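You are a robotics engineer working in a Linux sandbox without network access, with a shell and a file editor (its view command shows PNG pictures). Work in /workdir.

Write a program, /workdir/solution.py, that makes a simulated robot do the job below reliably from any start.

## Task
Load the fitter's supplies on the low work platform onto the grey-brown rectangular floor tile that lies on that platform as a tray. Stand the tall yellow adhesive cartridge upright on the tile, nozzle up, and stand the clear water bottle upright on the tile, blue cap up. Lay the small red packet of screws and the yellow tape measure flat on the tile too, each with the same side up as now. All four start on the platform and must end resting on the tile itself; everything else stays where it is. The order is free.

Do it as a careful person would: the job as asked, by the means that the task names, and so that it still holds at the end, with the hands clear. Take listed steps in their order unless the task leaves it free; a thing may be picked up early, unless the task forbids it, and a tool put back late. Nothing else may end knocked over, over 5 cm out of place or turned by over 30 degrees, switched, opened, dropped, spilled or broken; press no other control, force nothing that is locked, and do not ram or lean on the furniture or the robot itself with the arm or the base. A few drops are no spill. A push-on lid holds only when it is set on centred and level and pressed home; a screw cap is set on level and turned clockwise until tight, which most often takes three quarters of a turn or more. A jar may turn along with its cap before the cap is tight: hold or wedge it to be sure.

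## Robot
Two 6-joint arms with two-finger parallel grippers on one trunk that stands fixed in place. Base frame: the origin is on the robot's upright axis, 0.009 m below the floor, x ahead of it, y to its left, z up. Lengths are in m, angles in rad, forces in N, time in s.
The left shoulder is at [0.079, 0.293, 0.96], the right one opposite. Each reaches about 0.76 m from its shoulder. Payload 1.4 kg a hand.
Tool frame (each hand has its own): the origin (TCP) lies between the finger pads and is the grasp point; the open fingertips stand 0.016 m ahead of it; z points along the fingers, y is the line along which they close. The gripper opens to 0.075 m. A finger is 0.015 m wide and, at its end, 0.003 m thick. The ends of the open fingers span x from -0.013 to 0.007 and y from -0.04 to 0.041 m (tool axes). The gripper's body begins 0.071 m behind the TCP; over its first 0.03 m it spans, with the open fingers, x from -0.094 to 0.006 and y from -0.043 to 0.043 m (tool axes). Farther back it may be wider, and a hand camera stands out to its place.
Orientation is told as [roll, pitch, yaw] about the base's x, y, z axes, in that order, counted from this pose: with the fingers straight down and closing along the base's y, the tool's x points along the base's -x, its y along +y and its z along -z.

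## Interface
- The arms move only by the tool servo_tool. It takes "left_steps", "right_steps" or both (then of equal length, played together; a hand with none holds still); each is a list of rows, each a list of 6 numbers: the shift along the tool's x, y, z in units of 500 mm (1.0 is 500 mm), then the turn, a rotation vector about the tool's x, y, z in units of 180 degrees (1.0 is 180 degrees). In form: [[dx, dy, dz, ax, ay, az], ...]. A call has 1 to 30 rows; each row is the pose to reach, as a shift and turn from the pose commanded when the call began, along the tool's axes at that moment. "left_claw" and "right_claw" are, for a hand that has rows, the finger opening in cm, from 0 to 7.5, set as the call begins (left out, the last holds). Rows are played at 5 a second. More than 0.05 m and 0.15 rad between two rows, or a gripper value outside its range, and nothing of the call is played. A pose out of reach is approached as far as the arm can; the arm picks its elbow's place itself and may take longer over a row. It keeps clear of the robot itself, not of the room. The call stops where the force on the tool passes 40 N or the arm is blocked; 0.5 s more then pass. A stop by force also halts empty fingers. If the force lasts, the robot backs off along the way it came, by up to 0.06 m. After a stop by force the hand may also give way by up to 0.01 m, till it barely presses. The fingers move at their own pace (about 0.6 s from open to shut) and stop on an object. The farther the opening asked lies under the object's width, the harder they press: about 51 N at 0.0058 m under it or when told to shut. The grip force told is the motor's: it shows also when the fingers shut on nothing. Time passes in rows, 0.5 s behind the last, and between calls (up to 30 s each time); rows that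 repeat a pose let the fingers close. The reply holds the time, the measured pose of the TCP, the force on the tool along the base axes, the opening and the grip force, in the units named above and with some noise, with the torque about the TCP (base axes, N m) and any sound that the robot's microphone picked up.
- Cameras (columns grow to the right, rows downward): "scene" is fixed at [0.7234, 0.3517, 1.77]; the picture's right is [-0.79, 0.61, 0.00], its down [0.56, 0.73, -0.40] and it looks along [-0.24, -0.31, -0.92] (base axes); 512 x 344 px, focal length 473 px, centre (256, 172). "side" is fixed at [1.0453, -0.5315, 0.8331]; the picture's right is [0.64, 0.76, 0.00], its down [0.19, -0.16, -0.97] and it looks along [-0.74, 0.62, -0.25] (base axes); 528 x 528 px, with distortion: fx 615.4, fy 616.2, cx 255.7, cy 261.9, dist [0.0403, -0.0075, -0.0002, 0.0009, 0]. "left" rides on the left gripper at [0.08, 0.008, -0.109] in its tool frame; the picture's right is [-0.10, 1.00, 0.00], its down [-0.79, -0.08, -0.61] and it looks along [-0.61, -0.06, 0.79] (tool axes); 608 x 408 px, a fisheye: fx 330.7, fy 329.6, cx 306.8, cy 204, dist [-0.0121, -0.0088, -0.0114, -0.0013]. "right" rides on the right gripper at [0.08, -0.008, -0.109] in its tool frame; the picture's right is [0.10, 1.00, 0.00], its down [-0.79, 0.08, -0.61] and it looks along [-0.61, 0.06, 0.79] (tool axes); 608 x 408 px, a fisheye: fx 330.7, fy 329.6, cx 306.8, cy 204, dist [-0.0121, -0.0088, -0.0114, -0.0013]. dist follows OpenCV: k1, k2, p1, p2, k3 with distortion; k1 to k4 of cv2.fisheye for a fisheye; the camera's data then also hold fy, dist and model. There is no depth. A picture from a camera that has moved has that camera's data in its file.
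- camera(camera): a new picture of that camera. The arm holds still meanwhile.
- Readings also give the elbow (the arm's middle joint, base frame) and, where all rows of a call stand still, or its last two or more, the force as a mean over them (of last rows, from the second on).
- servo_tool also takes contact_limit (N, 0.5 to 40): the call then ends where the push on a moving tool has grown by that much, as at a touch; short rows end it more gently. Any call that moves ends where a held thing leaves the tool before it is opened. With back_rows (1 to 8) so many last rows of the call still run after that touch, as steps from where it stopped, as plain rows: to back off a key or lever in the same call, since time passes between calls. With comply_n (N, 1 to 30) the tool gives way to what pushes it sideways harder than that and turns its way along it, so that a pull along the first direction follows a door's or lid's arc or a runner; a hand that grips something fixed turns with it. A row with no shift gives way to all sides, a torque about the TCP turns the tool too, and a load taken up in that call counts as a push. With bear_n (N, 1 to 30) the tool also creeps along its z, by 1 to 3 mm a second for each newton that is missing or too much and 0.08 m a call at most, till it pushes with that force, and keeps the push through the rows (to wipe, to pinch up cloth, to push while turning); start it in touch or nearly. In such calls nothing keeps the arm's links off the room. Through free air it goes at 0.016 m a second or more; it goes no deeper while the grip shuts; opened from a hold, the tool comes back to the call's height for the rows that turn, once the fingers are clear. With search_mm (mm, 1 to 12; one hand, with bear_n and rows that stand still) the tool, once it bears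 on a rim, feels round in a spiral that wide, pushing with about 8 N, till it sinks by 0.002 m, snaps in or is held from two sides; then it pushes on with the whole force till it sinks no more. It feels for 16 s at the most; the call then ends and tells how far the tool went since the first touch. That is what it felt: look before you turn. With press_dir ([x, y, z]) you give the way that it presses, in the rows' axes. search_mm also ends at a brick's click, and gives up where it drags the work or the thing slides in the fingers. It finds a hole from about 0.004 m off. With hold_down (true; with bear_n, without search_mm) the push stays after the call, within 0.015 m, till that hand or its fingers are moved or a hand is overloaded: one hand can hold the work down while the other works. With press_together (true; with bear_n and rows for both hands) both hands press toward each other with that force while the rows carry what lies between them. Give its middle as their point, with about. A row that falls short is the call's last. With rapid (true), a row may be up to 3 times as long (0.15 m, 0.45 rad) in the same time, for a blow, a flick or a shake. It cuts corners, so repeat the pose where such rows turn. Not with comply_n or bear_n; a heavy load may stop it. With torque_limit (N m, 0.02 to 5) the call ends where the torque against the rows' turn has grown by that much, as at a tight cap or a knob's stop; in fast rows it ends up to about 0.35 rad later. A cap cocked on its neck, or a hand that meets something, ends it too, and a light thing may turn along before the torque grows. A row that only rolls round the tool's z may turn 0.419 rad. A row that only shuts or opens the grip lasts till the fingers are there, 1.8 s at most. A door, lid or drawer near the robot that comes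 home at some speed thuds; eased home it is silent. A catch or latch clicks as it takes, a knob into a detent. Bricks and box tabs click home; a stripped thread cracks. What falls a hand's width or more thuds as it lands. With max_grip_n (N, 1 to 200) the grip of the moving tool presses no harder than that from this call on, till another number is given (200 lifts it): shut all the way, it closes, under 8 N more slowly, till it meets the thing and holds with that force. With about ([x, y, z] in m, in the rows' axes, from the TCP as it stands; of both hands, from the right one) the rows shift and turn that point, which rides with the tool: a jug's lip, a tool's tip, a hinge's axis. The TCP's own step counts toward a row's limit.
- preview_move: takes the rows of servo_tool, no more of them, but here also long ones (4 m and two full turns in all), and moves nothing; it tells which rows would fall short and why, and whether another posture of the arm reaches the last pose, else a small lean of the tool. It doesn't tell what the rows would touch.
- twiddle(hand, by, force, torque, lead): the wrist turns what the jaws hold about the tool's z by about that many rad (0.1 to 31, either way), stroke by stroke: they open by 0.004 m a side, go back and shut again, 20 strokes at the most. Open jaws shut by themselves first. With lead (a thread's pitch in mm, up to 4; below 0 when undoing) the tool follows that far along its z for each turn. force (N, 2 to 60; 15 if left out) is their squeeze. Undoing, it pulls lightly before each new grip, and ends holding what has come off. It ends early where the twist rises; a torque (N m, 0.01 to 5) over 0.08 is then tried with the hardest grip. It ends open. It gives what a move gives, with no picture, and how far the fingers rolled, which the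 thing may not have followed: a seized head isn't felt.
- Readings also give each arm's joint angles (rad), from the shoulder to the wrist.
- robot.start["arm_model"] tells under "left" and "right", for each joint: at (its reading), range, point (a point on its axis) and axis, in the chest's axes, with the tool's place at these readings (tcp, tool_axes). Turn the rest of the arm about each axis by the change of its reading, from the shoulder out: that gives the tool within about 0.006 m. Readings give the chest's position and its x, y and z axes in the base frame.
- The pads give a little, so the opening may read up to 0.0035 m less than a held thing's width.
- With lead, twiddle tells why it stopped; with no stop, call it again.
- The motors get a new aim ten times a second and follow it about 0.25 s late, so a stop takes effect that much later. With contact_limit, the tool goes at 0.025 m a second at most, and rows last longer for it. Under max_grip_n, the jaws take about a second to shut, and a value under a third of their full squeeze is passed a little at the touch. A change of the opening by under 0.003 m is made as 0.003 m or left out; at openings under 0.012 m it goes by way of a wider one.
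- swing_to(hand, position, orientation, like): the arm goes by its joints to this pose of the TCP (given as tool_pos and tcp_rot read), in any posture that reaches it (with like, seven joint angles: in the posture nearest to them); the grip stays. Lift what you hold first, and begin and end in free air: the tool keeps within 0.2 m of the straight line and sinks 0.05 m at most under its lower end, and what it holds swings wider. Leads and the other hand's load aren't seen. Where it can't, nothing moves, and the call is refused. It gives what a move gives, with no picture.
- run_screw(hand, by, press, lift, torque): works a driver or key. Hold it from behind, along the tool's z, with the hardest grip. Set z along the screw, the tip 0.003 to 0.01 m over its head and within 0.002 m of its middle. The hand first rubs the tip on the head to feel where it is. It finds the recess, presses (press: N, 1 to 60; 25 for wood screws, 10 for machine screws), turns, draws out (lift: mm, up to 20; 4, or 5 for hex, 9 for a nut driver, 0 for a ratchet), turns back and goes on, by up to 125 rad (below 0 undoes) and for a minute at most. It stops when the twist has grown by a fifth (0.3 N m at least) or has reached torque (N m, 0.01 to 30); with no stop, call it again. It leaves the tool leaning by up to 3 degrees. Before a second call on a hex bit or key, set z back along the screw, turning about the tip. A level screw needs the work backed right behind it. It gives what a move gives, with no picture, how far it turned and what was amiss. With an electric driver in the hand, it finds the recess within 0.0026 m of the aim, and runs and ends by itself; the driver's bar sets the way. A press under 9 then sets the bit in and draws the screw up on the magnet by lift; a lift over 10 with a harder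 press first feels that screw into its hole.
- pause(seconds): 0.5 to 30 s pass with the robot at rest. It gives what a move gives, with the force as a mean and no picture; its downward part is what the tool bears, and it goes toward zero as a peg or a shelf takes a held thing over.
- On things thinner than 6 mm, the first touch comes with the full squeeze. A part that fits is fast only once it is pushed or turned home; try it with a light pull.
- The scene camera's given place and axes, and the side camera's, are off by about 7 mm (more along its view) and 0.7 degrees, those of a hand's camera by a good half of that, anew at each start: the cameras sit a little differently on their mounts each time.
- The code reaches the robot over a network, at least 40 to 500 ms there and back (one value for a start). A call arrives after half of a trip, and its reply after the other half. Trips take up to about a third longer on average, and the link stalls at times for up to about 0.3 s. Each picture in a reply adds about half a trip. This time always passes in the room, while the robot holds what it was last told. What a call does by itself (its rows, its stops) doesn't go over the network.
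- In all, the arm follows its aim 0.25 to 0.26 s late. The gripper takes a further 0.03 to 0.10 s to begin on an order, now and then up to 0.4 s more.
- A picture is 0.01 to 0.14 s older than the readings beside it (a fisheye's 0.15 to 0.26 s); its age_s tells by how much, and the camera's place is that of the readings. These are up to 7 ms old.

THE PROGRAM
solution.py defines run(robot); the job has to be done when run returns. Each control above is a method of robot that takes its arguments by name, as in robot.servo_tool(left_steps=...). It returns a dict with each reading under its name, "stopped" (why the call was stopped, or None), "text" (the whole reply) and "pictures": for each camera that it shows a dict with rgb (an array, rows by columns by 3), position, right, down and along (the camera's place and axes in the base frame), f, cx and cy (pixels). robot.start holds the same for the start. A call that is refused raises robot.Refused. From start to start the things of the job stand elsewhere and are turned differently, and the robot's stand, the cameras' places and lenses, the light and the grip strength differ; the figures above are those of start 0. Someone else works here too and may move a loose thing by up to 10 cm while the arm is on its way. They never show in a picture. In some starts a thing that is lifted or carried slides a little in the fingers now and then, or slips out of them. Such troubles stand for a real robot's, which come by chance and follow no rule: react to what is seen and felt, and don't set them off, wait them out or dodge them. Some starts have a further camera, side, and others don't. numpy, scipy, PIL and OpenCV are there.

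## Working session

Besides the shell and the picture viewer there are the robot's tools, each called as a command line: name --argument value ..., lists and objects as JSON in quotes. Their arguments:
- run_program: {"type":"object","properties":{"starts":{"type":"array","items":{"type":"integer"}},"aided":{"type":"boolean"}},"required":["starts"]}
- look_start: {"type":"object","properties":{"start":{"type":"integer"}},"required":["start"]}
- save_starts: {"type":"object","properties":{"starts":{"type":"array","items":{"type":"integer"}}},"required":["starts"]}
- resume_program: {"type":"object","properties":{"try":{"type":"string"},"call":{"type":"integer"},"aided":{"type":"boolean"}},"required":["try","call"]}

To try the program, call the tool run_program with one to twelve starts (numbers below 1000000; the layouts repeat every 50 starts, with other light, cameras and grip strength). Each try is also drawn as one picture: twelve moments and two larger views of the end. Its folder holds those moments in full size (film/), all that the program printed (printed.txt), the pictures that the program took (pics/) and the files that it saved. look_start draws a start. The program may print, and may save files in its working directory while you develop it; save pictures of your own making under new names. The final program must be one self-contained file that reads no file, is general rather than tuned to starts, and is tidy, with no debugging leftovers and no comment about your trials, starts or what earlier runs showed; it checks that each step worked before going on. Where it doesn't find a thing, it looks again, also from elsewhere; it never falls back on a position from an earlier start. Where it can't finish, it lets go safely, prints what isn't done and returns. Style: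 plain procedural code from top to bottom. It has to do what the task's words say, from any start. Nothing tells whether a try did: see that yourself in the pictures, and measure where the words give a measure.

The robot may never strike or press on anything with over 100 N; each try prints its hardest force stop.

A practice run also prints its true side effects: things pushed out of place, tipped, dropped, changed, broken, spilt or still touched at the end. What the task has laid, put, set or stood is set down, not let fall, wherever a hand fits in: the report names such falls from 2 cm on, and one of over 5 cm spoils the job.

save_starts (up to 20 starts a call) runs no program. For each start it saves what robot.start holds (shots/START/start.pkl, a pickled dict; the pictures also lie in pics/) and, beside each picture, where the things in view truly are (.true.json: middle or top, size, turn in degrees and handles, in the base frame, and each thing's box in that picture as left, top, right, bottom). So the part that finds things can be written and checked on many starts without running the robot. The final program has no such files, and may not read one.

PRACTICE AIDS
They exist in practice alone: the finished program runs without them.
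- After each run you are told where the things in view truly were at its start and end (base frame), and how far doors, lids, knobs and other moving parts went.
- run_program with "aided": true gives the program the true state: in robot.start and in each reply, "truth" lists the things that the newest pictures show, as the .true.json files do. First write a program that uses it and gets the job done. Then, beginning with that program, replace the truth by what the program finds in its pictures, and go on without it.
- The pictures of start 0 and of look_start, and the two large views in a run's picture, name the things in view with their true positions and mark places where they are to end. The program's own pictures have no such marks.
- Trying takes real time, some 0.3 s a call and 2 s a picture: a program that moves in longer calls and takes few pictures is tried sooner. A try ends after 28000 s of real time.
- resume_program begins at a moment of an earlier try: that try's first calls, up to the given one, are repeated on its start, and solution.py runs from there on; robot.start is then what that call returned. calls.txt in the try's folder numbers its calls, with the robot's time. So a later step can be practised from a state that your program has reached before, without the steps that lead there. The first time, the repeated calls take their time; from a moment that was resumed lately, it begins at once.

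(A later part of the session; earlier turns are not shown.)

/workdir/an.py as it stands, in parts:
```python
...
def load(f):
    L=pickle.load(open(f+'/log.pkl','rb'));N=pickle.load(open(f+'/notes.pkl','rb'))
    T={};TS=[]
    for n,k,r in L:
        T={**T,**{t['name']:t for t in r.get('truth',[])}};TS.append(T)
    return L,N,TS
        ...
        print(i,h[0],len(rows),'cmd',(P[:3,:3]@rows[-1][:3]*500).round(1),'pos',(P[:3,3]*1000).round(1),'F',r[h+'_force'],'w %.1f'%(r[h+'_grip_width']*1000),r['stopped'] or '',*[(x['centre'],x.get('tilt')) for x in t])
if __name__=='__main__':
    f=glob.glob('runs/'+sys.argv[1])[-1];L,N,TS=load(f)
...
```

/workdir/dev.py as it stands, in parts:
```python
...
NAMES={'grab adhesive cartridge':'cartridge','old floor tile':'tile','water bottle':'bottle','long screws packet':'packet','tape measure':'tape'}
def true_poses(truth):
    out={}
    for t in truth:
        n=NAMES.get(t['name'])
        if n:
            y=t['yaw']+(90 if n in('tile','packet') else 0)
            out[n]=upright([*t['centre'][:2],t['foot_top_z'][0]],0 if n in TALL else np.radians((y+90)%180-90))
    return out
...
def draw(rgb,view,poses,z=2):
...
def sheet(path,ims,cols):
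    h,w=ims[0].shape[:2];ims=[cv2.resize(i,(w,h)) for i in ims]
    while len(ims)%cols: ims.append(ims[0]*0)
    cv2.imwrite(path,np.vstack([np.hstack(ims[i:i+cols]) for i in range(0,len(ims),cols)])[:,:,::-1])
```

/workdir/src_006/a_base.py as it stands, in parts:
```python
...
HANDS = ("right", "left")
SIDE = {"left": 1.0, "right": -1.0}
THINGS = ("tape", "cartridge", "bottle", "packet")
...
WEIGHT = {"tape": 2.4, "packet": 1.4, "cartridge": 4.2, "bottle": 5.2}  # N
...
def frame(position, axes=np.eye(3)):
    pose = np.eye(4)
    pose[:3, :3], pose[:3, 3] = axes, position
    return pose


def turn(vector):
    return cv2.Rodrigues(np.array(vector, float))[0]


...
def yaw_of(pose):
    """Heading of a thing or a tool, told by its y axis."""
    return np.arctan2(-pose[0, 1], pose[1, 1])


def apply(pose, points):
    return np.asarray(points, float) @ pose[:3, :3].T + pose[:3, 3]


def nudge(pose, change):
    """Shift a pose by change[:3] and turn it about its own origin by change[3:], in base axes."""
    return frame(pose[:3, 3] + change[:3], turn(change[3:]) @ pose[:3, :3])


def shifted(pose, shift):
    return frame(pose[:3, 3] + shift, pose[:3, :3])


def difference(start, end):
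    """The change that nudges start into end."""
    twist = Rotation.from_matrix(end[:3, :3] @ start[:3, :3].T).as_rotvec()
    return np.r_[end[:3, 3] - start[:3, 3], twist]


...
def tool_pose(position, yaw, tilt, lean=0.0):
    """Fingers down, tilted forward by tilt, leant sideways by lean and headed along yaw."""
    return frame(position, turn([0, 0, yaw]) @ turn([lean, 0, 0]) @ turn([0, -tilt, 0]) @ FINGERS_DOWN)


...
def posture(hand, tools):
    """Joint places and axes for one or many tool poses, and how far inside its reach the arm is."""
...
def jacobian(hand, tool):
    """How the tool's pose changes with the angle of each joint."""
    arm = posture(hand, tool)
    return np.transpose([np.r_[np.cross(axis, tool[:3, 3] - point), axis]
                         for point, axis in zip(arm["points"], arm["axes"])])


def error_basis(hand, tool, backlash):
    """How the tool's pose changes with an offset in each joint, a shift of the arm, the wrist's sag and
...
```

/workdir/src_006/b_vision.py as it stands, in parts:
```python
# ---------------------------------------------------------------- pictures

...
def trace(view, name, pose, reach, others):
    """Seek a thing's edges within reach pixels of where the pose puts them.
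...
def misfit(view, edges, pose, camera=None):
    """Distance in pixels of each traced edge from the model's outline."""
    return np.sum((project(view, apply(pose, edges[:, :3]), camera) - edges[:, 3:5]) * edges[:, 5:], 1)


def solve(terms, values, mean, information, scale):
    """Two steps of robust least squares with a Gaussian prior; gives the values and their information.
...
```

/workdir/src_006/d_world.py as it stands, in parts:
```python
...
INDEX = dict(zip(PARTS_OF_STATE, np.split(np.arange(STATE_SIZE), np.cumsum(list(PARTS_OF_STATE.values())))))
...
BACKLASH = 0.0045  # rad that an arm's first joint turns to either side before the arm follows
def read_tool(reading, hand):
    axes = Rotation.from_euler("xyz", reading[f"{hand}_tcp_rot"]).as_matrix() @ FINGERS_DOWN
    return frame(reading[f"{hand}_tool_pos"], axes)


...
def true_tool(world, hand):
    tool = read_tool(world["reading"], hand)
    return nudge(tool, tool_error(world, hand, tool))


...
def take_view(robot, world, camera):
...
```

```bash
cd /workdir && cat > t_arm.py <<'EOF'
from an import *
import copy
f='runs/006_start8';L,N,TS=load(f);S=pickle.load(open(f+'/snaps.pkl','rb'));h='left'
print([(i,L[i][1]['camera'][0]) for i in S if i<200 and L[i][1]['camera']==h])
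for i in (153,167,174,709):
    i=min(S,key=lambda k:abs(k-i));w=S[i];print(i,w['state'][INDEX[h]]);print('  sd',np.sqrt(np.diag(w['covariance'])[INDEX[h]]))
w=S[174];print('mount',difference(w['given_mount'][h],w['mount'][h]))
A,B=read_tool(L[168][2],h),read_tool(L[173][2],h)
D=(error_basis(h,B,1)-error_basis(h,A,1));C=w['covariance'][np.ix_(INDEX[h],INDEX[h])]
print('pred diff',D@w['state'][INDEX[h]],'sd',np.sqrt(np.diag(D@C@D.T)))
w=copy.deepcopy(S[167]);rel=None
for i in range(166,191):
    if L[i][0]=='camera': continue
    w['reading']=L[i][2];q=L[i][2][h+'_joint angles']
    if rel is not None: w['backlash'][h]=np.clip(w['backlash'][h]+(q0-q[0])/BACKLASH,-1,1)
    q0=q[0];T=true_tool(w,h);c=[x for k,x in TS[i].items() if NAMES.get(k)=='packet'][0]
    if rel is None: rel=apply(np.linalg.inv(T),c['centre']);y0=c['yaw']-np.degrees(yaw_of(T))
    print(i,q,((apply(T,rel)-c['centre'])*1000).round(),'yaw %.0f dy %.0f'%(np.degrees(yaw_of(T)),c['yaw']-np.degrees(yaw_of(T))-y0),'spare %.0f'%(1000*posture(h,read_tool(L[i][2],h))['spare']))
EOF
python t_arm.py
```

```text
[(12, 'l'), (17, 'l'), (19, 'l'), (155, 'l'), (157, 'l'), (167, 'l'), (169, 'l'), (174, 'l'), (182, 'l'), (186, 'l'), (199, 'l')]
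153 [ 0.0094  0.0072 -0.0038 -0.0773 -0.0196  0.0466 -0.0207  0.0042  0.0038  0.0182  0.0046]
  sd [0.0127 0.0146 0.0179 0.0224 0.0042 0.0147 0.0049 0.0056 0.0077 0.0147 0.002 ]
167 [ 0.0098  0.0013 -0.0072 -0.0686 -0.0214  0.0449 -0.0204  0.0047  0.0006  0.0155  0.0046]
  sd [0.0099 0.0081 0.0108 0.0089 0.0035 0.0097 0.004  0.0048 0.0038 0.0126 0.002 ]
174 [ 0.0098  0.0013 -0.0072 -0.0686 -0.0214  0.0449 -0.0204  0.0047  0.0006  0.0155  0.0046]
  sd [0.0099 0.0081 0.0108 0.0089 0.0035 0.0097 0.004  0.0048 0.0038 0.0126 0.002 ]
709 [ 0.0099  0.0006 -0.0057 -0.0714 -0.0238  0.0464 -0.0202  0.0058  0.0005  0.0029  0.0034]
  sd [0.0073 0.005  0.0064 0.0041 0.0017 0.004  0.0035 0.0038 0.003  0.0049 0.0009]
mount [-0.0004  0.001  -0.0031 -0.      0.002   0.0018]
pred diff [-0.0052 -0.0026  0.0011  0.0001  0.0356 -0.0027] sd [0.0016 0.0008 0.0007 0.0043 0.0045 0.0004]
166 [0.298, 1.559, 0.0, 1.241, 0.035, 1.168, -0.759] [0. 0. 0.] yaw -68 dy 0 spare 50
168 [0.298, 1.457, 0.0, 1.332, 0.047, 1.168, -0.759] [-1. -1.  0.] yaw -68 dy 0 spare 60
170 [0.764, 1.391, 0.0, 1.538, -0.295, 1.635, 0.117] [-1.  1.  2.] yaw -38 dy -0 spare 67
171 [0.775, 1.41, 0.0, 1.534, -0.29, 1.641, 0.117] [-1.  0.  2.] yaw -39 dy 0 spare 65
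172 [0.63, 1.831, 0.0, 0.463, 0.398, 1.826, 0.417] [-9. -2. 11.] yaw -11 dy 0 spare 3
173 [0.618, 1.859, 0.0, 0.412, 0.428, 1.82, 0.424] [-10.  -2.  12.] yaw -10 dy 0 spare 2
175 [0.613, 1.934, 0.0, 0.274, 0.476, 1.812, 0.421] [-12.   1.  11.] yaw -10 dy 0 spare -0
176 [0.621, 1.936, 0.0, 0.279, 0.469, 1.826, 0.429] [-11.   3.  12.] yaw -9 dy -0 spare -0
177 [0.621, 1.936, 0.0, 0.279, 0.469, 1.826, 0.429] [-11.   3.  12.] yaw -9 dy -0 spare -0
178 [0.627, 1.885, 0.0, 0.394, 0.387, 1.831, 0.426] [-9.  0. 11.] yaw -10 dy -0 spare 1
179 [0.627, 1.883, 0.0, 0.394, 0.387, 1.831, 0.426] [-9.  0. 11.] yaw -10 dy -0 spare 1
180 [0.623, 1.789, 0.0, 0.614, 0.257, 1.847, 0.438] [-6. -1.  9.] yaw -8 dy -0 spare 9
181 [0.621, 1.721, 0.0, 0.702, 0.232, 1.848, 0.44] [-6. -2.  7.] yaw -8 dy -0 spare 14
183 [0.522, 1.325, 0.0, 1.918, -0.604, 1.52, -0.079] [-1.  0. -1.] yaw -38 dy 0 spare 74
184 [0.298, 1.447, 0.0, 1.323, 0.047, 1.169, -0.752] [-0. -0. -0.] yaw -67 dy 1 spare 61
185 [0.298, 1.463, 0.0, 1.321, 0.058, 1.171, -0.764] [-1. -0. -1.] yaw -68 dy 0 spare 60
187 [0.3, 1.496, 0.0, 1.293, 0.045, 1.171, -0.759] [-1.  0. -0.] yaw -68 dy -0 spare 56
188 [0.3, 1.517, 0.0, 1.276, 0.042, 1.171, -0.759] [-1. -0. -0.] yaw -68 dy -0 spare 54
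189 [0.3, 1.538, 0.0, 1.257, 0.044, 1.171, -0.759] [ 0.  1. -0.] yaw -67 dy -0 spare 52
190 [0.3, 1.564, 0.0, 1.225, 0.045, 1.171, -0.759] [-1. -1. -0.] yaw -67 dy -0 spare 50
```

```bash
cd /workdir && ls *.py && cat > t_arm2.py <<'EOF'
from an import *
f='runs/006_start8';L,N,TS=load(f);h='left'
M=L[0][2]['arm_model'][h];print({k:v for k,v in M.items() if k!='joints'} if isinstance(M,dict) else M)
J=M['joints'] if 'joints' in M else None
for j in J: print(j)
def fk(q):
    T=np.eye(4)
    for j,a in zip(J,q):
        R=turn(np.array(j['axis'])*(a-j['at']));p=np.array(j['point']);T=T@frame(p-R@p,R)
    return apply(T,M['tcp'])+L[0][2]['chest position']
for i in (166,170,172,173,175,180,181,183):
    r=L[i][2];print(i,((fk(r[h+'_joint angles'])-r[h+'_tool_pos'])*1000).round(1))
EOF
python t_arm2.py
```

```text
an.py
an1.py
an2.py
an3.py
an4.py
an5.py
build.py
cam0.py
dev.py
devtail.py
ed.py
ev.py
exp.py
fing.py
kin0.py
pe.py
pic.py
rp.py
snap.py
solution.py
t_arm.py
t_hold.py
t_per.py
t_plan.py
t_seq.py
tapev.py
tl.py
{'at': [0.5311, 0.69953, 0.0, 1.46032, 0.99274, 1.57743, 0.52622], 'range': [[-2.58309, 3.01942], [-1.53589, 2.05949], [0.0, 0.0], [0.03491, 3.05433], [-1.53589, 1.53589], [0.03491, 3.10669], [-2.05949, 2.05949]], 'point': [[0.06, 0.3, -0.0409], [0.0772, 0.2898, 0.0], [0.0772, 0.2898, 0.0], [0.2238, 0.2038, 0.202], [0.4282, 0.0837, 0.1157], [0.4616, 0.0641, 0.0413], [0.4273, 0.0845, 0.0064]], 'axis': [[0.0, 0.0, -1.0], [0.5065, 0.8623, 0.0], [0.0, 0.0, 0.0], [0.5065, 0.8623, 0.0], [0.5065, 0.8623, 0.0], [0.8622, -0.5064, -0.0111], [0.0062, -0.0114, 0.9999]], 'slides': [False, False, False, False, False, False, False], 'tcp': [0.3825, 0.0862, -0.1243], 'tool_axes': [[-1.0, 0.0048, 0.0063], [0.0049, 0.9999, 0.0114], [-0.0062, 0.0114, -0.9999]]}Traceback (most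 recent call last):
  File "/workdir/t_arm2.py", line 5, in <module>
    for j in J: print(j)
             ^
TypeError: 'NoneType' object is not iterable
```

```bash
cd /workdir && cat > t_arm2.py <<'EOF'
from an import *
from scipy.optimize import least_squares
f='runs/006_start8';L,N,TS=load(f);h='left'
M=L[0][2]['arm_model'][h]
def fk(q):
    T=np.eye(4)
    for p,ax,at,a in zip(M['point'],M['axis'],M['at'],q):
        R=turn(np.array(ax)*(a-at));p=np.array(p);T=T@frame(p-R@p,R)
    return shifted(T@frame(M['tcp'],np.transpose(M['tool_axes'])),L[0][2]['chest position'])
for i in (166,170,172,173,175,180,181,183):
    r=L[i][2];print(i,((fk(r[h+'_joint angles'])[:3,3]-r[h+'_tool_pos'])*1000).round(1),end=';')
I=[i for i in range(166,191) if L[i][0]!='camera']
Q=np.array([L[i][2][h+'_joint angles'] for i in I]);C=np.array([[x for k,x in TS[i].items() if NAMES.get(k)=='packet'][0]['centre'] for i in I])
for free_shift in (0,1):
  def res(p):
    d=np.insert(p[:6],2,0)
    return np.r_[np.concatenate([apply(fk(q+d),p[6:9])+p[9:12]-c for q,c in zip(Q,C)])*1000,p[:6]/.1,(p[6:9]-[-.012,0,.015])/.004,p[9:12]/(.02 if free_shift else .001)]
  s=least_squares(res,np.zeros(12));print('\n',s.x,s.fun[:3*len(I)].std())
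EOF
python t_arm2.py
```

```text
166 [-0.7  0.2 -0.2];170 [-0.5  0.7 -0.3];172 [-0.6  0.3 -0.7];173 [-0.8 -0.1 -0.7];175 [ 0.1 -0.2  0.4];180 [-0.   0.1  0.2];181 [0.5 0.2 0.4];183 [-0.5  0.  -0.5];
 [-0.036   0.0054  0.0398 -0.0942 -0.1059  0.0093 -0.0132 -0.0005  0.0107 -0.0016  0.0001  0.0002] 1.149374612014816

 [-0.043  -0.009   0.0529 -0.1251 -0.1123 -0.0225 -0.0134  0.0011  0.0138 -0.0125  0.0007 -0.0042] 1.0207048484900718
```

```bash
cd /workdir && cat > ov.py <<'EOF'
from an import *
import copy
f=glob.glob('runs/'+sys.argv[1])[-1];L,N,TS=load(f);S=pickle.load(open(f+'/snaps.pkl','rb'))
class R:
    def camera(s,camera): return L[s.i][2]
def view_at(i):
    rb=R();w=copy.deepcopy(S[i]);w['reading']=[x for x in L[:i] if x[0]!='camera'][-1][2];h=L[i][1]['camera'];rb.i=i
    return w,take_view(rb,w,h),L[i][2]['pictures'][h]['rgb']
if __name__=='__main__':
    ims=[]
    for a in sys.argv[2:]:
        w,v,rgb=view_at(int(a));im=draw(rgb,v,w['poses'],1);cv2.putText(im,a,(5,20),0,.7,(255,0,0),2);ims.append(cv2.resize(im,(608,408)))
    sheet('v/p.png',ims,min(2,len(ims)))
EOF
python ov.py 006_start8 169 174; python an.py 006_start8 | sed -n '14,22p'
```

```text
82 right  ti(1 4 -2 0°) ta(1 4 -1 0°) ca(0 4 -1) bo(0 5 -2) pa(1 5 -1 0°) bo ca ta pa ti
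107 right  ti(1 4 -2 -0°) ta(1 4 -1 0°) ca(1 4 -1) bo(0 5 -2) pa(1 5 -1 0°) ca ti
110 scene  ti(0 4 -2 -0°) ta(1 4 -1 0°) ca(1 4 -1) bo(0 5 -2) pa(0 5 -1 1°) bo ca ta pa ti
113 scene  ti(0 4 -2 -0°) ta(1 4 -1 0°) ca(1 4 -1) bo(0 5 -2) pa(0 5 -1 1°) ) 
115 right  ti(0 4 -2 -0°) ta(1 4 -1 0°) ca(1 4 -1) bo(0 6 -2) pa(-0 5 -1 1°) bo pa
117 right  ti(0 4 -2 -0°) ta(1 4 -1 0°) ca(1 4 -1) bo(0 6 -1) pa(-0 6 -1 0°) bo pa
147 right  ti(-0 4 -2 0°) ta(1 4 -1 0°) ca(0 4 -1) bo(-0 4 -1) pa(-0 6 -1 0°) bo ca ti
150 scene  ti(-0 4 -2 0°) ta(1 4 -1 0°) ca(0 4 -1) bo(0 5 -1) pa(-0 5 -1 0°) bo ca ta pa ti
153 scene  ti(-0 4 -2 0°) ta(1 4 -1 1°) ca(0 4 -1) bo(1 5 -1) pa(-0 5 -1 0°) bo ca ta pa ti
```

View /workdir/v/p.png

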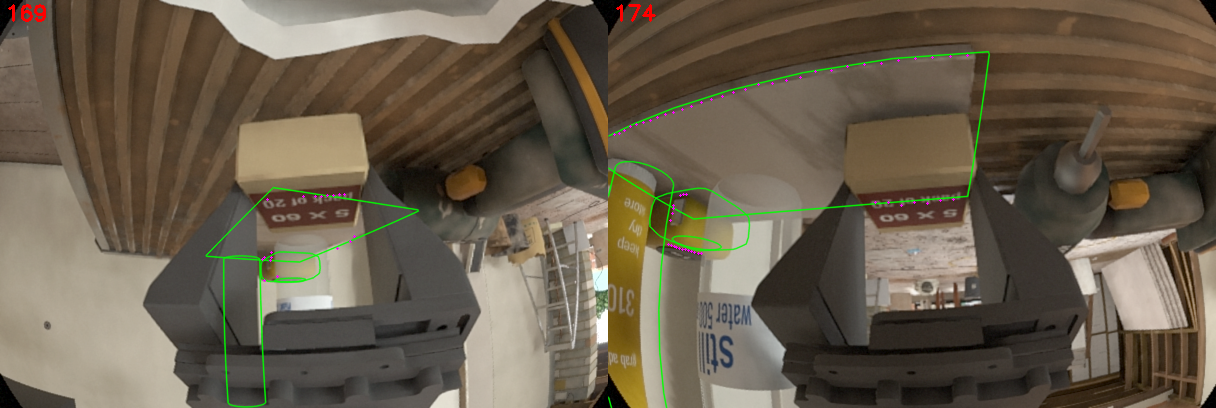

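```bash
cd /workdir && cat > id1.py <<'EOF'
# free 6-dof camera poses of the hand views, against the things (common offset removed by the truth), and held things' true places
from an import *
import copy
D=[]
for f in sorted(glob.glob('runs/'+sys.argv[1])):
    if not glob.glob(f+'/snaps.pkl'): continue
    L,N,TS=load(f);S=pickle.load(open(f+'/snaps.pkl','rb'))
    class R:
        def camera(s,camera): return L[s.i][2]
    rb=R();fs=[n for n in N if n[1]=='first_survey'][-1];looks={n[0]:n for n in N if n[1]=='look'}
    V=[];H=[];nv=0
    for i in sorted(S):
        h=L[i][1]['camera']
        if h=='scene' or not(i<=fs[0] or i in looks) or i>520: continue
        n=looks.get(i,fs);w=copy.deepcopy(S[i]);w['reading']=[x for x in L[:i] if x[0]!='camera'][-1][2];rb.i=i
        w['mount']=S[max(S)]['mount'];w['state']=n[4];poses=n[3];v=take_view(rb,w,h)
        TP=true_poses(TS[i].values());ok=[k for k in poses if k in TP]
        e=np.array([poses[k][:3,3]-TP[k][:3,3] for k in ok]);off=np.median(e,0)
        poses={k:shifted(poses[k],-.5*(x-off)) for k,x in zip(ok,e) if np.linalg.norm(x-off)<.003}
        c=np.zeros(6);P0=v['pose'];info=np.diag(1/np.square([.01]*3+[.03]*3))
        for reach in (10,6,4,3):
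            E={k:trace(v,k,p,reach,n[3])[0] for k,p in poses.items()};E={k:x for k,x in E.items() if len(x)>12}
            if not E: break
            c,nm=solve([(lambda c:np.concatenate([misfit(v,x,poses[k],nudge(P0,c)) for k,x in E.items()]),np.arange(6))],c,0,info,reach/4);v['pose']=nudge(P0,c)
        if len(E)<2: continue
        V.append(dict(i=i,h=h,tool=v['tool'],cam=shifted(v['pose'],-off),mount=v['mount'],cov=np.linalg.inv(nm-info*.99),q=w['reading'][h+'_joint angles'],bl=w['backlash'][h]))
    bl=dict.fromkeys(HANDS,0.);q0={h:L[0][2][h+'_joint angles'][0] for h in HANDS};held=None
    for i in range(1,min(len(L),520)):
        n,k,r=L[i]
        if n=='camera': continue
        h='left' if 'left_steps' in k else 'right';q=r[h+'_joint angles'];bl[h]=np.clip(bl[h]+SIDE[h]*(q0[h]-q[0])/BACKLASH,-1,1);q0[h]=q[0]
        g=lambda n:[v for k,v in TS[i].items() if NAMES.get(k)==n][0];P=read_tool(r,h)
        if h+'_claw' in k:
            held=min(THINGS,key=lambda x:np.linalg.norm((g(x)['centre']-P[:3,3])[:2])) if k[h+'_claw']==0 else None;i0=i
        elif held and any(NAMES.get(t['name'])==held for t in r.get('truth',[])): H.append(dict(i=i,i0=i0,h=h,name=held,tool=P,q=q,bl=bl[h],c=np.array(g(held)['centre']),foot=g(held)['foot_top_z'][0]-g('tile')['foot_top_z'][0]))
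    pickle.dump((V,H),open(f+'/id.pkl','wb'));print(f,len(V),len(H))
EOF
python id1.py '006*'
```

```text
runs/006_start10 14 52
runs/006_start12 25 64
runs/006_start13 21 69
runs/006_start17 28 60
runs/006_start7 39 120
runs/006_start8 38 178
runs/006_start9 45 152
```

```bash
cd /workdir && cat > id2.py <<'EOF'
from an import *
JI=[0,1,3,4,5,6]
sets=[]
for f in sorted(glob.glob('runs/*/id.pkl')):
    V,H=pickle.load(open(f,'rb'));s=int(f.split('start')[1].split('/')[0])
    if s%50 in(7,9): H=[]
    if s==8: H=[x for x in H if x['i0'] in (49,89,165,303)]
    for h in HANDS: sets.append((s,h,[v for v in V if v['h']==h],[x for x in H if x['h']==h and x['foot']>.011]))
def feats(h,x,load):
    T=x['tool'];J=jacobian(h,T);arm=posture(h,T);q=np.array(x['q'])[JI]
    com=apply(T,[-.035,0,-.10]);g=np.array([0,0,-1.])
    tq=lambda p,k:np.cross(p-arm['points'][k],g)@arm['axes'][k]
    F={'off':J,'base':np.eye(6)[:,:3],'tool':np.r_[T[:3,:3],np.zeros((3,3))],'toolrot':np.r_[np.zeros((3,3)),T[:3,:3]],
       'baserot':np.transpose([np.r_[np.cross(a,T[:3,3]-arm['points'][0]),a] for a in np.eye(3)[:2]]),
       'gain':J*(q-[.5,1.1,1.4,.4,1.57,.3]),'bl1':-J[:,:1]*x['bl'],
       'sag':np.transpose([J[:,k]*tq(com,k) for k in range(1,6)]),
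       'sag4':J[:,3:4]*(np.cross(T[:3,2],g)@J[3:,3]),
       'sign':np.transpose([J[:,k]*np.tanh(tq(com,k)/.005) for k in (3,4)]),
       'load':np.transpose([J[:,k]*tq(T[:3,3],k)*load for k in range(1,5)]),
       'link':np.transpose([np.r_[(b-a)/np.linalg.norm(b-a),0,0,0] for a,b in zip(arm['points'][1:4],arm['points'][2:5])])}
    return F
for s,h,V,H in sets:
    for x in V: x['F']=feats(h,x,0)
    for x in H: x['F']=feats(h,x,WEIGHT[x['name']])
def sk(r): return np.array([[0,-r[2],r[1]],[r[2],0,-r[0]],[-r[1],r[0],0]])
def lever(r): M=np.eye(6);M[:3,3:]=-sk(r);return M
def run_fit(local,glob_,show=False):
    ng=sum(len(v) for v in glob_.values());Ng=np.diag(1/np.square(np.concatenate(list(glob_.values()))));bg=np.zeros(ng);keep=[];c0=0;logdet=0
    for s,h,V,H in sets:
        grs=sorted({x['i0'] for x in H});sd=np.r_[np.concatenate(list(local.values())),[.001]*3,[.003]*3,[.1]*3*len(grs)];nl=sum(len(v) for v in local.values());A=[];B=[];y=[]
        for x in V:
            tt=x['cam']@np.linalg.inv(x['mount']);M=lever(tt[:3,3]-x['cam'][:3,3]);W=np.linalg.inv(np.linalg.cholesky(M@x['cov']@M.T*2+np.diag(np.square([.0007]*3+[.003]*3))))
            a=np.zeros((6,len(sd)));a[:,:nl]=np.hstack([x['F'][k] for k in local]);a[:,nl:nl+6]=np.hstack([x['F']['tool'],x['F']['toolrot']])
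            A.append(W@a);B.append(W@np.hstack([x['F'][k] for k in glob_]));y.append(W@difference(x['tool'],tt))
        for x in H:
            M=lever(x['c']-x['tool'][:3,3])[:3]/.001;a=np.zeros((3,len(sd)));a[:,:nl]=M@np.hstack([x['F'][k] for k in local]);k=nl+6+3*grs.index(x['i0']);a[:,k:k+3]=x['tool'][:3,:3]/.001
            A.append(a);B.append(M@np.hstack([x['F'][k] for k in glob_]));y.append((x['c']-x['tool'][:3,3])/.001)
        A,B,y=np.vstack(A),np.vstack(B),np.concatenate(y);K=np.linalg.inv(A.T@A+np.diag(1/sd**2));Q=np.eye(len(y))-A@K@A.T
        logdet+=-np.linalg.slogdet(K)[1]+2*np.log(sd).sum()
        Ng+=B.T@Q@B;bg+=B.T@Q@y;c0+=y@Q@y;keep.append((A,B,y,K))
    g=np.linalg.solve(Ng,bg);n=sum(len(k[2]) for k in keep)
    print(list(local),list(glob_),'chi2 %.0f evidence %.0f n %d'%(c0-g@bg,c0-g@bg+logdet,n),g)
    if show:
        for (s,h,V,H),(A,B,y,K) in zip(sets,keep):
            p=K@A.T@(y-B@g);r=y-B@g-A@p;print(s,h[0],(p[:nl]*1000).round().astype(int),'%.1f %.1f'%(r[:6*len(V)].std(),r[6*len(V):].std() if H else 0))
if __name__=='__main__':
    O={'off':[.06]*6};b={'base':[.02]*3};t={'tool':[.02]*3}
    G0={'bl1':[.01],'sag4':[.1]};G1={'bl1':[.01],'sag':[.3]*5,'sign':[.02]*2,'load':[.05]*4}
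    run_fit({**O,**b},G0);run_fit({**O,**b},G1);run_fit({**O,**t},G1);run_fit(O,G1);run_fit({**O,**b,**t},G1,True)
    for k,sd in (('gain',[.02]*6),('link',[.005]*3),('baserot',[.02]*2),('toolrot',[.04]*3),('sag',[.05]*5)): run_fit({**O,**b,**t,k:sd},G1)
EOF
python id2.py
```

```text
['off', 'base'] ['bl1', 'sag4'] chi2 1396 evidence 3170 n 1737 [0.0023 0.0104]
['off', 'base'] ['bl1', 'sag', 'sign', 'load'] chi2 1248 evidence 3022 n 1737 [ 0.0025  0.0461 -0.0267  0.0748  0.1049  0.052   0.001  -0.0004 -0.0049  0.0109 -0.0199 -0.0194]
['off', 'tool'] ['bl1', 'sag', 'sign', 'load'] chi2 2603 evidence 4373 n 1737 [ 0.0027  0.0343 -0.0008  0.1241  0.1158  0.1058  0.0007  0.0002  0.0013 -0.0078 -0.0163 -0.0155]
['off'] ['bl1', 'sag', 'sign', 'load'] chi2 2696 evidence 4232 n 1737 [ 0.0027  0.0309  0.0029  0.1157  0.1423  0.0927  0.0007 -0.0004  0.0012 -0.0077 -0.0156 -0.0172]
['off', 'base', 'tool'] ['bl1', 'sag', 'sign', 'load'] chi2 1143 evidence 3133 n 1737 [ 0.0024  0.0394 -0.0214  0.0707  0.0227  0.0779  0.0015  0.0008 -0.0045  0.01   -0.013  -0.0064]
10 r [-10 -27  10  59  22  22  16  -4  -6   3   1  -3] 1.0 0.7
10 l [  5 -12  15 -20 -15 -19   0   3  10   3   0   5] 0.8 0.6
12 r [ 12 -23  17  45 -40 -24  15   1   0   2   0   0] 0.9 1.0
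12 l [ 10 -19  13   0 -27 -19   4   3   4   3  -1   3] 0.8 0.6
13 r [  4 -27  11   9 -18  -8   3   1  -3   2   1  -1] 0.7 0.7
13 l [ -1 -19  12  10  -2  16   6   2   2   1  -1   1] 0.6 0.4
17 r [ -9 -18   9  -1  39  -5   3  -4   4   4   0   2] 0.8 0.8
17 l [ -2 -10   5  39  15  39  10   0  -4   2  -1  -6] 0.4 0.5
7 r [  7 -32  10  14 -25  22   3  -1  -4   2   0   0] 0.6 0.0
7 l [  8 -30  21  -7 -16  55   4  -2   2   4  -1   1] 1.0 0.0
8 r [   1  -28   10   36  -14 -134    9    5   -6    1    1   -3] 0.8 0.7
8 l [ 29 -19  34 -93 -33  65 -11  -7  19   6  -2  11] 0.8 1.6
9 r [  2 -29   2  10 -12 -14  -1   0  -6   0   1  -1] 0.5 0.0
9 l [ -1 -16  10 -34  25 -39  -6  -3   9   4   0   3] 0.6 0.0
['off', 'base', 'tool', 'gain'] ['bl1', 'sag', 'sign', 'load'] chi2 881 evidence 3154 n 1737 [ 0.0024  0.025  -0.0208  0.2006 -0.0637  0.1019  0.0013  0.0005 -0.0034  0.0061 -0.0169 -0.0323]
['off', 'base', 'tool', 'link'] ['bl1', 'sag', 'sign', 'load'] chi2 951 evidence 3046 n 1737 [ 0.0025  0.0301 -0.0193  0.0533  0.0603  0.0566  0.0019  0.0007 -0.0037  0.006  -0.0184 -0.0284]
['off', 'base', 'tool', 'baserot'] ['bl1', 'sag', 'sign', 'load'] chi2 615 evidence 2711 n 1737 [ 0.0023  0.0379 -0.0259  0.0649  0.0837 -0.0195  0.0015  0.0009 -0.0032  0.0087 -0.004   0.0087]
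['off', 'base', 'tool', 'toolrot'] ['bl1', 'sag', 'sign', 'load'] chi2 1095 evidence 3216 n 1737 [ 0.0024  0.04   -0.0226  0.0769  0.073   0.0813  0.0012  0.0004 -0.0049  0.0107 -0.0148 -0.0122]
['off', 'base', 'tool', 'sag'] ['bl1', 'sag', 'sign', 'load'] chi2 1037 evidence 3110 n 1737 [ 0.0025  0.0435 -0.0231  0.0738 -0.002   0.0737  0.0018  0.0009 -0.0036  0.0058 -0.008  -0.0262]
```

```bash
cd /workdir && cat > id3.py <<'EOF'
from id2 import *
O={'off':[.04,.04,.04,.06,.04,.06]};b={'base':[.02]*3,'baserot':[.03]*2}
G0={'bl1':[.01],'sag4':[.1]};G1={'bl1':[.01],'sag':[.3]*5,'sign':[.02]*2,'load':[.05]*4}
run_fit({**O,**b},{'bl1':[.01]});run_fit({**O,**b},G0);run_fit({**O,**b},{'bl1':[.01],'sign':[.02]*2});run_fit({**O,**b},{'bl1':[.01],'sag':[.3]*5});run_fit({**O,**b},G1,True)
for k,sd in (('gain',[.01]*6),('link',[.003]*3),('tool',[.003]*3),('toolrot',[.02]*3),('sag',[.03]*5),('bl1',[.001])): run_fit({**O,**b,k:sd},G1)
EOF
python id3.py
```

```text
['off', 'base', 'baserot'] ['bl1'] chi2 897 evidence 2756 n 1737 [0.0021]
['off', 'base', 'baserot'] ['bl1', 'sag4'] chi2 808 evidence 2668 n 1737 [0.0022 0.0098]
['off', 'base', 'baserot'] ['bl1', 'sign'] chi2 833 evidence 2692 n 1737 [0.0022 0.0024 0.0013]
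['off', 'base', 'baserot'] ['bl1', 'sag'] chi2 692 evidence 2552 n 1737 [ 0.0022  0.0379 -0.0226  0.0852  0.1658 -0.0303]
['off', 'base', 'baserot'] ['bl1', 'sag', 'sign', 'load'] chi2 674 evidence 2533 n 1737 [ 0.0023  0.0414 -0.0279  0.067   0.1522 -0.034   0.0014  0.0001 -0.0037  0.0103 -0.0089  0.0049]
10 r [ -6  -5   4  57  23  29   9  -3  -6   1 -22] 0.6 0.4
10 l [  3  -8  13  -7 -26 -23   0   4   0   4 -17] 0.5 0.5
12 r [ 12  -5   8  49 -36 -21  10   1  -5   5 -22] 0.6 0.6
12 l [ 10  -5   3   9 -29 -19   0   3  -3   1 -18] 0.5 0.4
13 r [  6 -14   8   8 -16  -1  -1   0  -4   1 -16] 0.6 0.4
13 l [  1  -7   7  15  -6  16   4   1  -1   0 -14] 0.5 0.3
17 r [ -8 -11   3   9  39  -2  -1  -4  -4   0 -16] 0.5 0.4
17 l [  0  -2   7  44   6  41   9  -1  -1  -1 -18] 0.4 0.4
7 r [  8 -25   8  17 -23  22   2  -2  -6   4  -8] 0.5 0.0
7 l [  7 -10  11   1 -25  53  -1  -1  -3   3 -22] 0.5 0.0
8 r [   5   -7    5   35  -11 -129    5    3   -5    3  -21] 0.5 0.4
8 l [ 23 -26  35 -85 -43  54 -15  -8   6  17  -8] 0.9 1.2
9 r [  5 -23   2   9 -11 -12  -1  -2  -6   4  -5] 0.5 0.0
9 l [  0  -9   4 -28  25 -36 -10  -3   0  -3 -13] 0.4 0.0
['off', 'base', 'baserot', 'gain'] ['bl1', 'sag', 'sign', 'load'] chi2 535 evidence 2577 n 1737 [ 0.0023  0.0263 -0.0091  0.0806  0.0698  0.0218  0.0013  0.0002 -0.0016  0.004  -0.0023 -0.0085]
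['off', 'base', 'baserot', 'link'] ['bl1', 'sag', 'sign', 'load'] chi2 585 evidence 2520 n 1737 [ 0.0023  0.0296 -0.0165  0.0682  0.1467 -0.0362  0.0014  0.0001 -0.0023  0.0056 -0.002  -0.0111]
['off', 'base', 'baserot', 'tool'] ['bl1', 'sag', 'sign', 'load'] chi2 631 evidence 2558 n 1737 [ 0.0023  0.0383 -0.0258  0.064   0.0975 -0.0251  0.0015  0.0007 -0.0033  0.0092 -0.0054  0.0083]
['off', 'base', 'baserot', 'toolrot'] ['bl1', 'sag', 'sign', 'load'] chi2 630 evidence 2582 n 1737 [ 0.0023  0.0445 -0.0332  0.0696  0.1302 -0.0177  0.0011  0.0005 -0.0039  0.0113 -0.0107  0.0021]
['off', 'base', 'baserot', 'sag'] ['bl1', 'sag', 'sign', 'load'] chi2 615 evidence 2532 n 1737 [ 0.0023  0.0437 -0.0301  0.0629  0.1432 -0.0334  0.0017  0.0001 -0.0032  0.0081 -0.0034 -0.0061]
['off', 'base', 'baserot', 'bl1'] ['bl1', 'sag', 'sign', 'load'] chi2 652 evidence 2528 n 1737 [ 0.0024  0.0413 -0.0272  0.0679  0.1547 -0.0257  0.0014  0.0001 -0.0037  0.0102 -0.0098  0.0004]
```

```bash
cd /workdir && cat > id3.py <<'EOF'
from id2 import *
def rigid(h,T):
    r=T[:3,3]-[.42,.15*SIDE[h],.65];return np.c_[np.eye(6)[:,:3],np.transpose([np.r_[np.cross(a,r),a] for a in np.eye(3)])]
def setup(xs,ys,zs,yaws=(0,),tilts=(0,)):
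    for s,h,V,H in sets:
        Ts=[tool_pose([x,y*SIDE[h],z],a,t) for x in xs for y in ys for z in zs for a in yaws for t in tilts]
        Fs=[feats(h,dict(tool=T,q=np.zeros(7),bl=0),0) for T in Ts];P=np.linalg.pinv(np.vstack([rigid(h,T)[:3] for T in Ts]))
        for x in V+H:
            Rg=rigid(h,x['tool']);x['F']['rigid']=Rg;x['F']['mean']=Rg[:,[0,2,4]]
            for k in('off','sag','link'): x['F'][k+'K']=x['F'][k]-Rg@P@np.vstack([F[k][:3] for F in Fs])
if __name__=='__main__':
  o=[.01,.01,.01,.04,.03,.05]
  for name,a in (('A',((.3,.42,.52),(-.05,.15,.3),(.55,.65,.75))),('B',((.3,.42,.52),(-.05,.15,.3),(.6,.75,.9))),('C',((.3,.42,.52),(.1,.3,.5),(.55,.65,.75))),('D',((.3,.42,.52),(-.05,.15,.3),(.55,.65,.75),(-.6,.6),(0,.5)))):
    setup(*a);print(name)
    run_fit({'offK':o,'rigid':[.002]*3+[.005]*3},{'bl1':[.01],'sag':[.3]*5,'sign':[.02]*2,'mean':[.02]*3})
    run_fit({'offK':o,'rigid':[.002]*3+[.005]*3},{'bl1':[.01],'sagK':[.3]*5,'sign':[.02]*2})
EOF
python id3.py
```

```text
A
['offK', 'rigid'] ['bl1', 'sag', 'sign', 'mean'] chi2 770 evidence 2200 n 1737 [ 0.0022  0.0321 -0.0149  0.0658  0.1598 -0.0242  0.0014  0.0001  0.0036  0.0053 -0.0176]
['offK', 'rigid'] ['bl1', 'sagK', 'sign'] chi2 816 evidence 2246 n 1737 [ 0.0022  0.0315 -0.0156  0.0686  0.1534 -0.014   0.0013  0.    ]
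B
['offK', 'rigid'] ['bl1', 'sag', 'sign', 'mean'] chi2 770 evidence 2200 n 1737 [ 0.0022  0.0319 -0.0147  0.0656  0.1589 -0.0243  0.0014  0.0001  0.0036  0.0052 -0.0176]
['offK', 'rigid'] ['bl1', 'sagK', 'sign'] chi2 817 evidence 2247 n 1737 [ 0.0022  0.0313 -0.0154  0.0674  0.1482 -0.0143  0.0013  0.0001]
C
['offK', 'rigid'] ['bl1', 'sag', 'sign', 'mean'] chi2 732 evidence 2164 n 1737 [ 0.0022  0.0315 -0.0151  0.0654  0.1625 -0.0249  0.0014  0.0002  0.0034  0.0052 -0.0174]
['offK', 'rigid'] ['bl1', 'sagK', 'sign'] chi2 735 evidence 2167 n 1737 [ 0.0022  0.0322 -0.0159  0.0629  0.1627 -0.0264  0.0014  0.0002]
D
['offK', 'rigid'] ['bl1', 'sag', 'sign', 'mean'] chi2 790 evidence 2220 n 1737 [ 0.0022  0.0319 -0.0142  0.0665  0.161  -0.0249  0.0014  0.0001  0.0035  0.0048 -0.0175]
['offK', 'rigid'] ['bl1', 'sagK', 'sign'] chi2 837 evidence 2267 n 1737 [ 0.0022  0.0314 -0.0148  0.0701  0.1855 -0.0153  0.0013 -0.0003]
```

```bash
cd /workdir && cat > id4.py <<'EOF'
from id3 import *
import io,contextlib
def ev(p,show=False,G={'bl1':[.01],'sagK':[.3]*5,'sign':[.02]*2},extra={}):
    setup(*[(p[k]-p[k+3],p[k]+p[k+3]) for k in range(3)],tilts=(p[6],))
    b=io.StringIO()
    with contextlib.redirect_stdout(b): run_fit({'offK':list(np.exp(p[7:13])),'rigid':[np.exp(p[13])]*3+[np.exp(p[14])]*3,**extra},G,show)
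    if show: print(b.getvalue())
    return float(b.getvalue().split('evidence ')[1].split()[0])
p=np.r_[.41,.3,.65,.09,.16,.08,0,np.log([.01,.01,.01,.04,.03,.05,.002,.005])];st=np.r_[[.03]*6,.1,[.4]*8];best=ev(p)
for it in range(3):
    for k in range(len(p)):
        for s in (1,-1):
            q=p.copy();q[k]+=s*st[k];e=ev(q)
            if e<best: p,best=q,e;break
    print(best,p[:7],np.exp(p[7:]))
ev(p,True)
for k,sd in (('gain',[.004]*6),('linkK',[.001]*3),('tool',[.001]*3),('sagK',[.01]*5),('bl1',[.0007])): print(k,ev(p,extra={k:sd}))
EOF
time python id4.py
```

```text
2133.0 [0.41 0.3  0.68 0.09 0.16 0.08 0.  ] [0.01   0.0067 0.01   0.04   0.03   0.05   0.0013 0.0034]
2116.0 [0.41 0.3  0.71 0.09 0.16 0.05 0.  ] [0.01   0.0067 0.01   0.04   0.03   0.05   0.0009 0.0034]
2106.0 [0.41 0.3  0.74 0.09 0.16 0.05 0.  ] [0.01   0.0067 0.01   0.04   0.03   0.05   0.0006 0.0034]
['offK', 'rigid'] ['bl1', 'sagK', 'sign'] chi2 775 evidence 2106 n 1737 [ 0.0022  0.0316 -0.0149  0.0591  0.1868 -0.0268  0.0013  0.    ]
10 r [ 0  2  1 54 23 29  0  0  0  2 -2  1] 0.6 0.4
10 l [  0   1   6  -5 -26 -20   0   0   0  -1   1  -1] 0.5 0.6
12 r [  0   3   4  48 -36 -22   1   0   0   1  -1   0] 0.6 0.6
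12 l [  0   1   1   7 -29 -20   0   1   0  -1   1   1] 0.5 0.4
13 r [  0  -4   3   6 -16  -2   0   0   0   0  -1   1] 0.6 0.5
13 l [ 0  2  3 15 -6 17  0  0  0 -1  3  0] 0.6 0.4
17 r [ 0 -4 -1  7 38 -2  0 -1  1  3 -2  4] 0.6 0.4
17 l [ 0  3  7 45  5 40  0  0  0 -2  2  0] 0.4 0.4
7 r [  0 -11   0  16 -21  23   1   0   0   3  -2   1] 0.5 0.0
7 l [  0   3   4  -2 -24  52   0   0   1  -2  -2  -1] 0.5 0.0
8 r [   0    1    3   32  -12 -127    0   -1    0    2   -2    1] 0.5 0.4
8 l [  0  -6  28 -85 -44  49   0   0   0   7   5   5] 0.9 1.4
9 r [  0 -10  -3   6 -12 -11   0  -1   0   3   0   2] 0.5 0.0
9 l [  0  -3  -2 -27  24 -37   0  -1   0   0   2   5] 0.4 0.0

gain 2113.0
linkK 2088.0
tool 2118.0
sagK 2105.0
bl1 2094.0
real	0m15.309s
user	0m25.792s
sys	0m0.078s
```

```bash
cd /workdir && cat > id5.py <<'EOF'
from id3 import *
setup((.32,.50),(.14,.46),(.66,.80))
def predict(local,fixed):
    E=[]
    for s,h,V,H in sets:
        sd=np.r_[np.concatenate(list(local.values())),[.001]*3,[.003]*3];nl=len(sd)-6
        fx=lambda x:sum(x['F'][k]@v for k,v in fixed.items())
        for i0 in sorted({x['i0'] for x in H}):
            A=[];y=[]
            for x in V:
                if x['i']>i0: continue
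                tt=x['cam']@np.linalg.inv(x['mount']);M=lever(tt[:3,3]-x['cam'][:3,3]);W=np.linalg.inv(np.linalg.cholesky(M@x['cov']@M.T*2+np.diag(np.square([.0007]*3+[.003]*3))))
                A.append(W@np.hstack([x['F'][k] for k in [*local,'tool','toolrot']]));y.append(W@(difference(x['tool'],tt)-fx(x)))
            A,y=np.vstack(A),np.concatenate(y);p=np.linalg.solve(A.T@A+np.diag(1/sd**2),A.T@y)[:nl]
            T=lambda x:nudge(x['tool'],np.hstack([x['F'][k] for k in local])@p+fx(x))
            G=[x for x in H if x['i0']==i0];rel=apply(np.linalg.inv(T(G[0])),G[0]['c'])
            e=np.array([apply(T(x),rel)-x['c'] for x in G]);E.append(np.linalg.norm(e,axis=1).max()*1000)
    print(np.round(E).astype(int),'%.2f'%np.mean(E))
for s,h,V,H in sets:
    Jt=jacobian(h,tool_pose([0.42,0.15*SIDE[h],0.75],0,0))[:3]
    for x in V+H: x['F']['old']=x['F']['off']-np.eye(6)[:,:3]@Jt
predict({'old':[.015,.02,.02,.06,.03,.07],'base':[.005,.005,.004],'sag4':[.015],'bl1':[.002]},{'sag4':[.018],'bl1':[.0045]})
o=[.01,.007,.012,.045,.03,.055]
for G in ({'bl1':[.01],'sagK':[.3]*5,'sign':[.02]*2},{'bl1':[.01],'sagK':[.3,1e-4,.3,.3,1e-4]},{'bl1':[.01],'sagK':[.3,.3,.3,.3,1e-4]},{'bl1':[.01],'sagK':[.3]*5,'sign':[.02]*2,'offK':[.02]*6},{'bl1':[.01],'sagK':[.3]*5,'sign':[.02]*2,'linkK':[.01]*3}):
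    run_fit({'offK':o,'rigid':[.001]*3+[.003]*3,'linkK':[.0015]*3,'bl1':[.0007]},G)
run_fit({'offK':o,'linkK':[.0015]*3,'bl1':[.0007],'rigid':[.001]*3+[.003]*3},{'bl1':[.01],'sagK':[.3]*5,'sign':[.02]*2},True)
fx={'bl1':[.0022],'sagK':[.032,-.015,.06,.23,0]}
predict({'offK':o,'rigid':[.001]*3+[.003]*3,'bl1':[.0007]},fx)
predict({'offK':o,'rigid':[.001]*3+[.003]*3,'bl1':[.0007],'linkK':[.0015]*3},fx)
EOF
python id5.py
```

```text
[ 1  4  3  4  3  3  6  3  4  3  3  5  2  5  2  3  4  3  3  2  3 19 16] 4.59
['offK', 'rigid', 'linkK', 'bl1'] ['bl1', 'sagK', 'sign'] chi2 667 evidence 2085 n 1737 [ 0.0024  0.0291 -0.0149  0.0653  0.1683 -0.0356  0.0014 -0.    ]
['offK', 'rigid', 'linkK', 'bl1'] ['bl1', 'sagK'] chi2 688 evidence 2106 n 1737 [ 0.0024  0.0229 -0.      0.0813  0.1769 -0.    ]
['offK', 'rigid', 'linkK', 'bl1'] ['bl1', 'sagK'] chi2 680 evidence 2097 n 1737 [ 0.0024  0.0273 -0.0131  0.0843  0.1742 -0.    ]
['offK', 'rigid', 'linkK', 'bl1'] ['bl1', 'sagK', 'sign', 'offK'] chi2 663 evidence 2081 n 1737 [ 0.0024  0.0325 -0.0189  0.0655  0.1679 -0.0363  0.0014 -0.     -0.     -0.003   0.0062  0.0058 -0.0081 -0.0017]
['offK', 'rigid', 'linkK', 'bl1'] ['bl1', 'sagK', 'sign', 'linkK'] chi2 659 evidence 2076 n 1737 [ 0.0024  0.0272 -0.0172  0.0649  0.1741 -0.0367  0.0013 -0.0001  0.0015 -0.0004 -0.0006]
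['offK', 'linkK', 'bl1', 'rigid'] ['bl1', 'sagK', 'sign'] chi2 667 evidence 2085 n 1737 [ 0.0024  0.0291 -0.0149  0.0653  0.1683 -0.0356  0.0014 -0.    ]
10 r [ 0  2  2 54 23 28  1  0 -1  0  1  0  0  2 -2  0] 0.6 0.4
10 l [  0   3   6  -5 -27 -19   1   0   0   1   0   0   0   0   0  -1] 0.5 0.5
12 r [  0   3   4  48 -36 -22   0   0   0   0   1   0   0   1  -2   0] 0.6 0.6
12 l [  0   2   0   8 -29 -21   1   0   0   0   0   1   0  -2   1   0] 0.4 0.4
13 r [  0  -2   3   5 -17  -2   0   0   1   0   0   0   0   0  -1   1] 0.6 0.5
13 l [ 0  3  3 17 -6 17  1  0  0  0  0  1  0 -2  2  0] 0.5 0.3
17 r [ 0 -3  1  4 39 -2  0  0  1  0  0 -1  1  2 -2  3] 0.5 0.4
17 l [ 0  2  5 45  6 40 -1  0  0  0  0  0  0 -1  0  0] 0.4 0.4
7 r [  0  -9   1  14 -21  23   1  -1   0   0   1   0   0   2  -1   1] 0.5 0.0
7 l [  0   3   3  -2 -24  53   0  -1   0   0   0   0   1  -1  -1  -1] 0.5 0.0
8 r [   0    2    5   30  -11 -128    1    0    0    0    1   -1    0    2   -2    1] 0.5 0.4
8 l [  0   4  27 -85 -41  48   5   0  -1  -1  -1   1   1   2   6   6] 0.8 1.1
9 r [  0  -9  -4   7 -11 -12   0   0   0   0   1  -1   0   3  -1   1] 0.5 0.0
9 l [  0  -3   2 -29  25 -39   0   1   0   0   0  -1   0  -1   0   4] 0.4 0.0
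[ 1  1  3  2  1  3  3  2  3  1  2  3  1  2  1  2  1  2  3  2  1 15 12] 2.88
[ 1  1  3  2  1  3  3  2  2  1  2  3  1  1  2  2  1  2  3  2  1 15 12] 2.90
```

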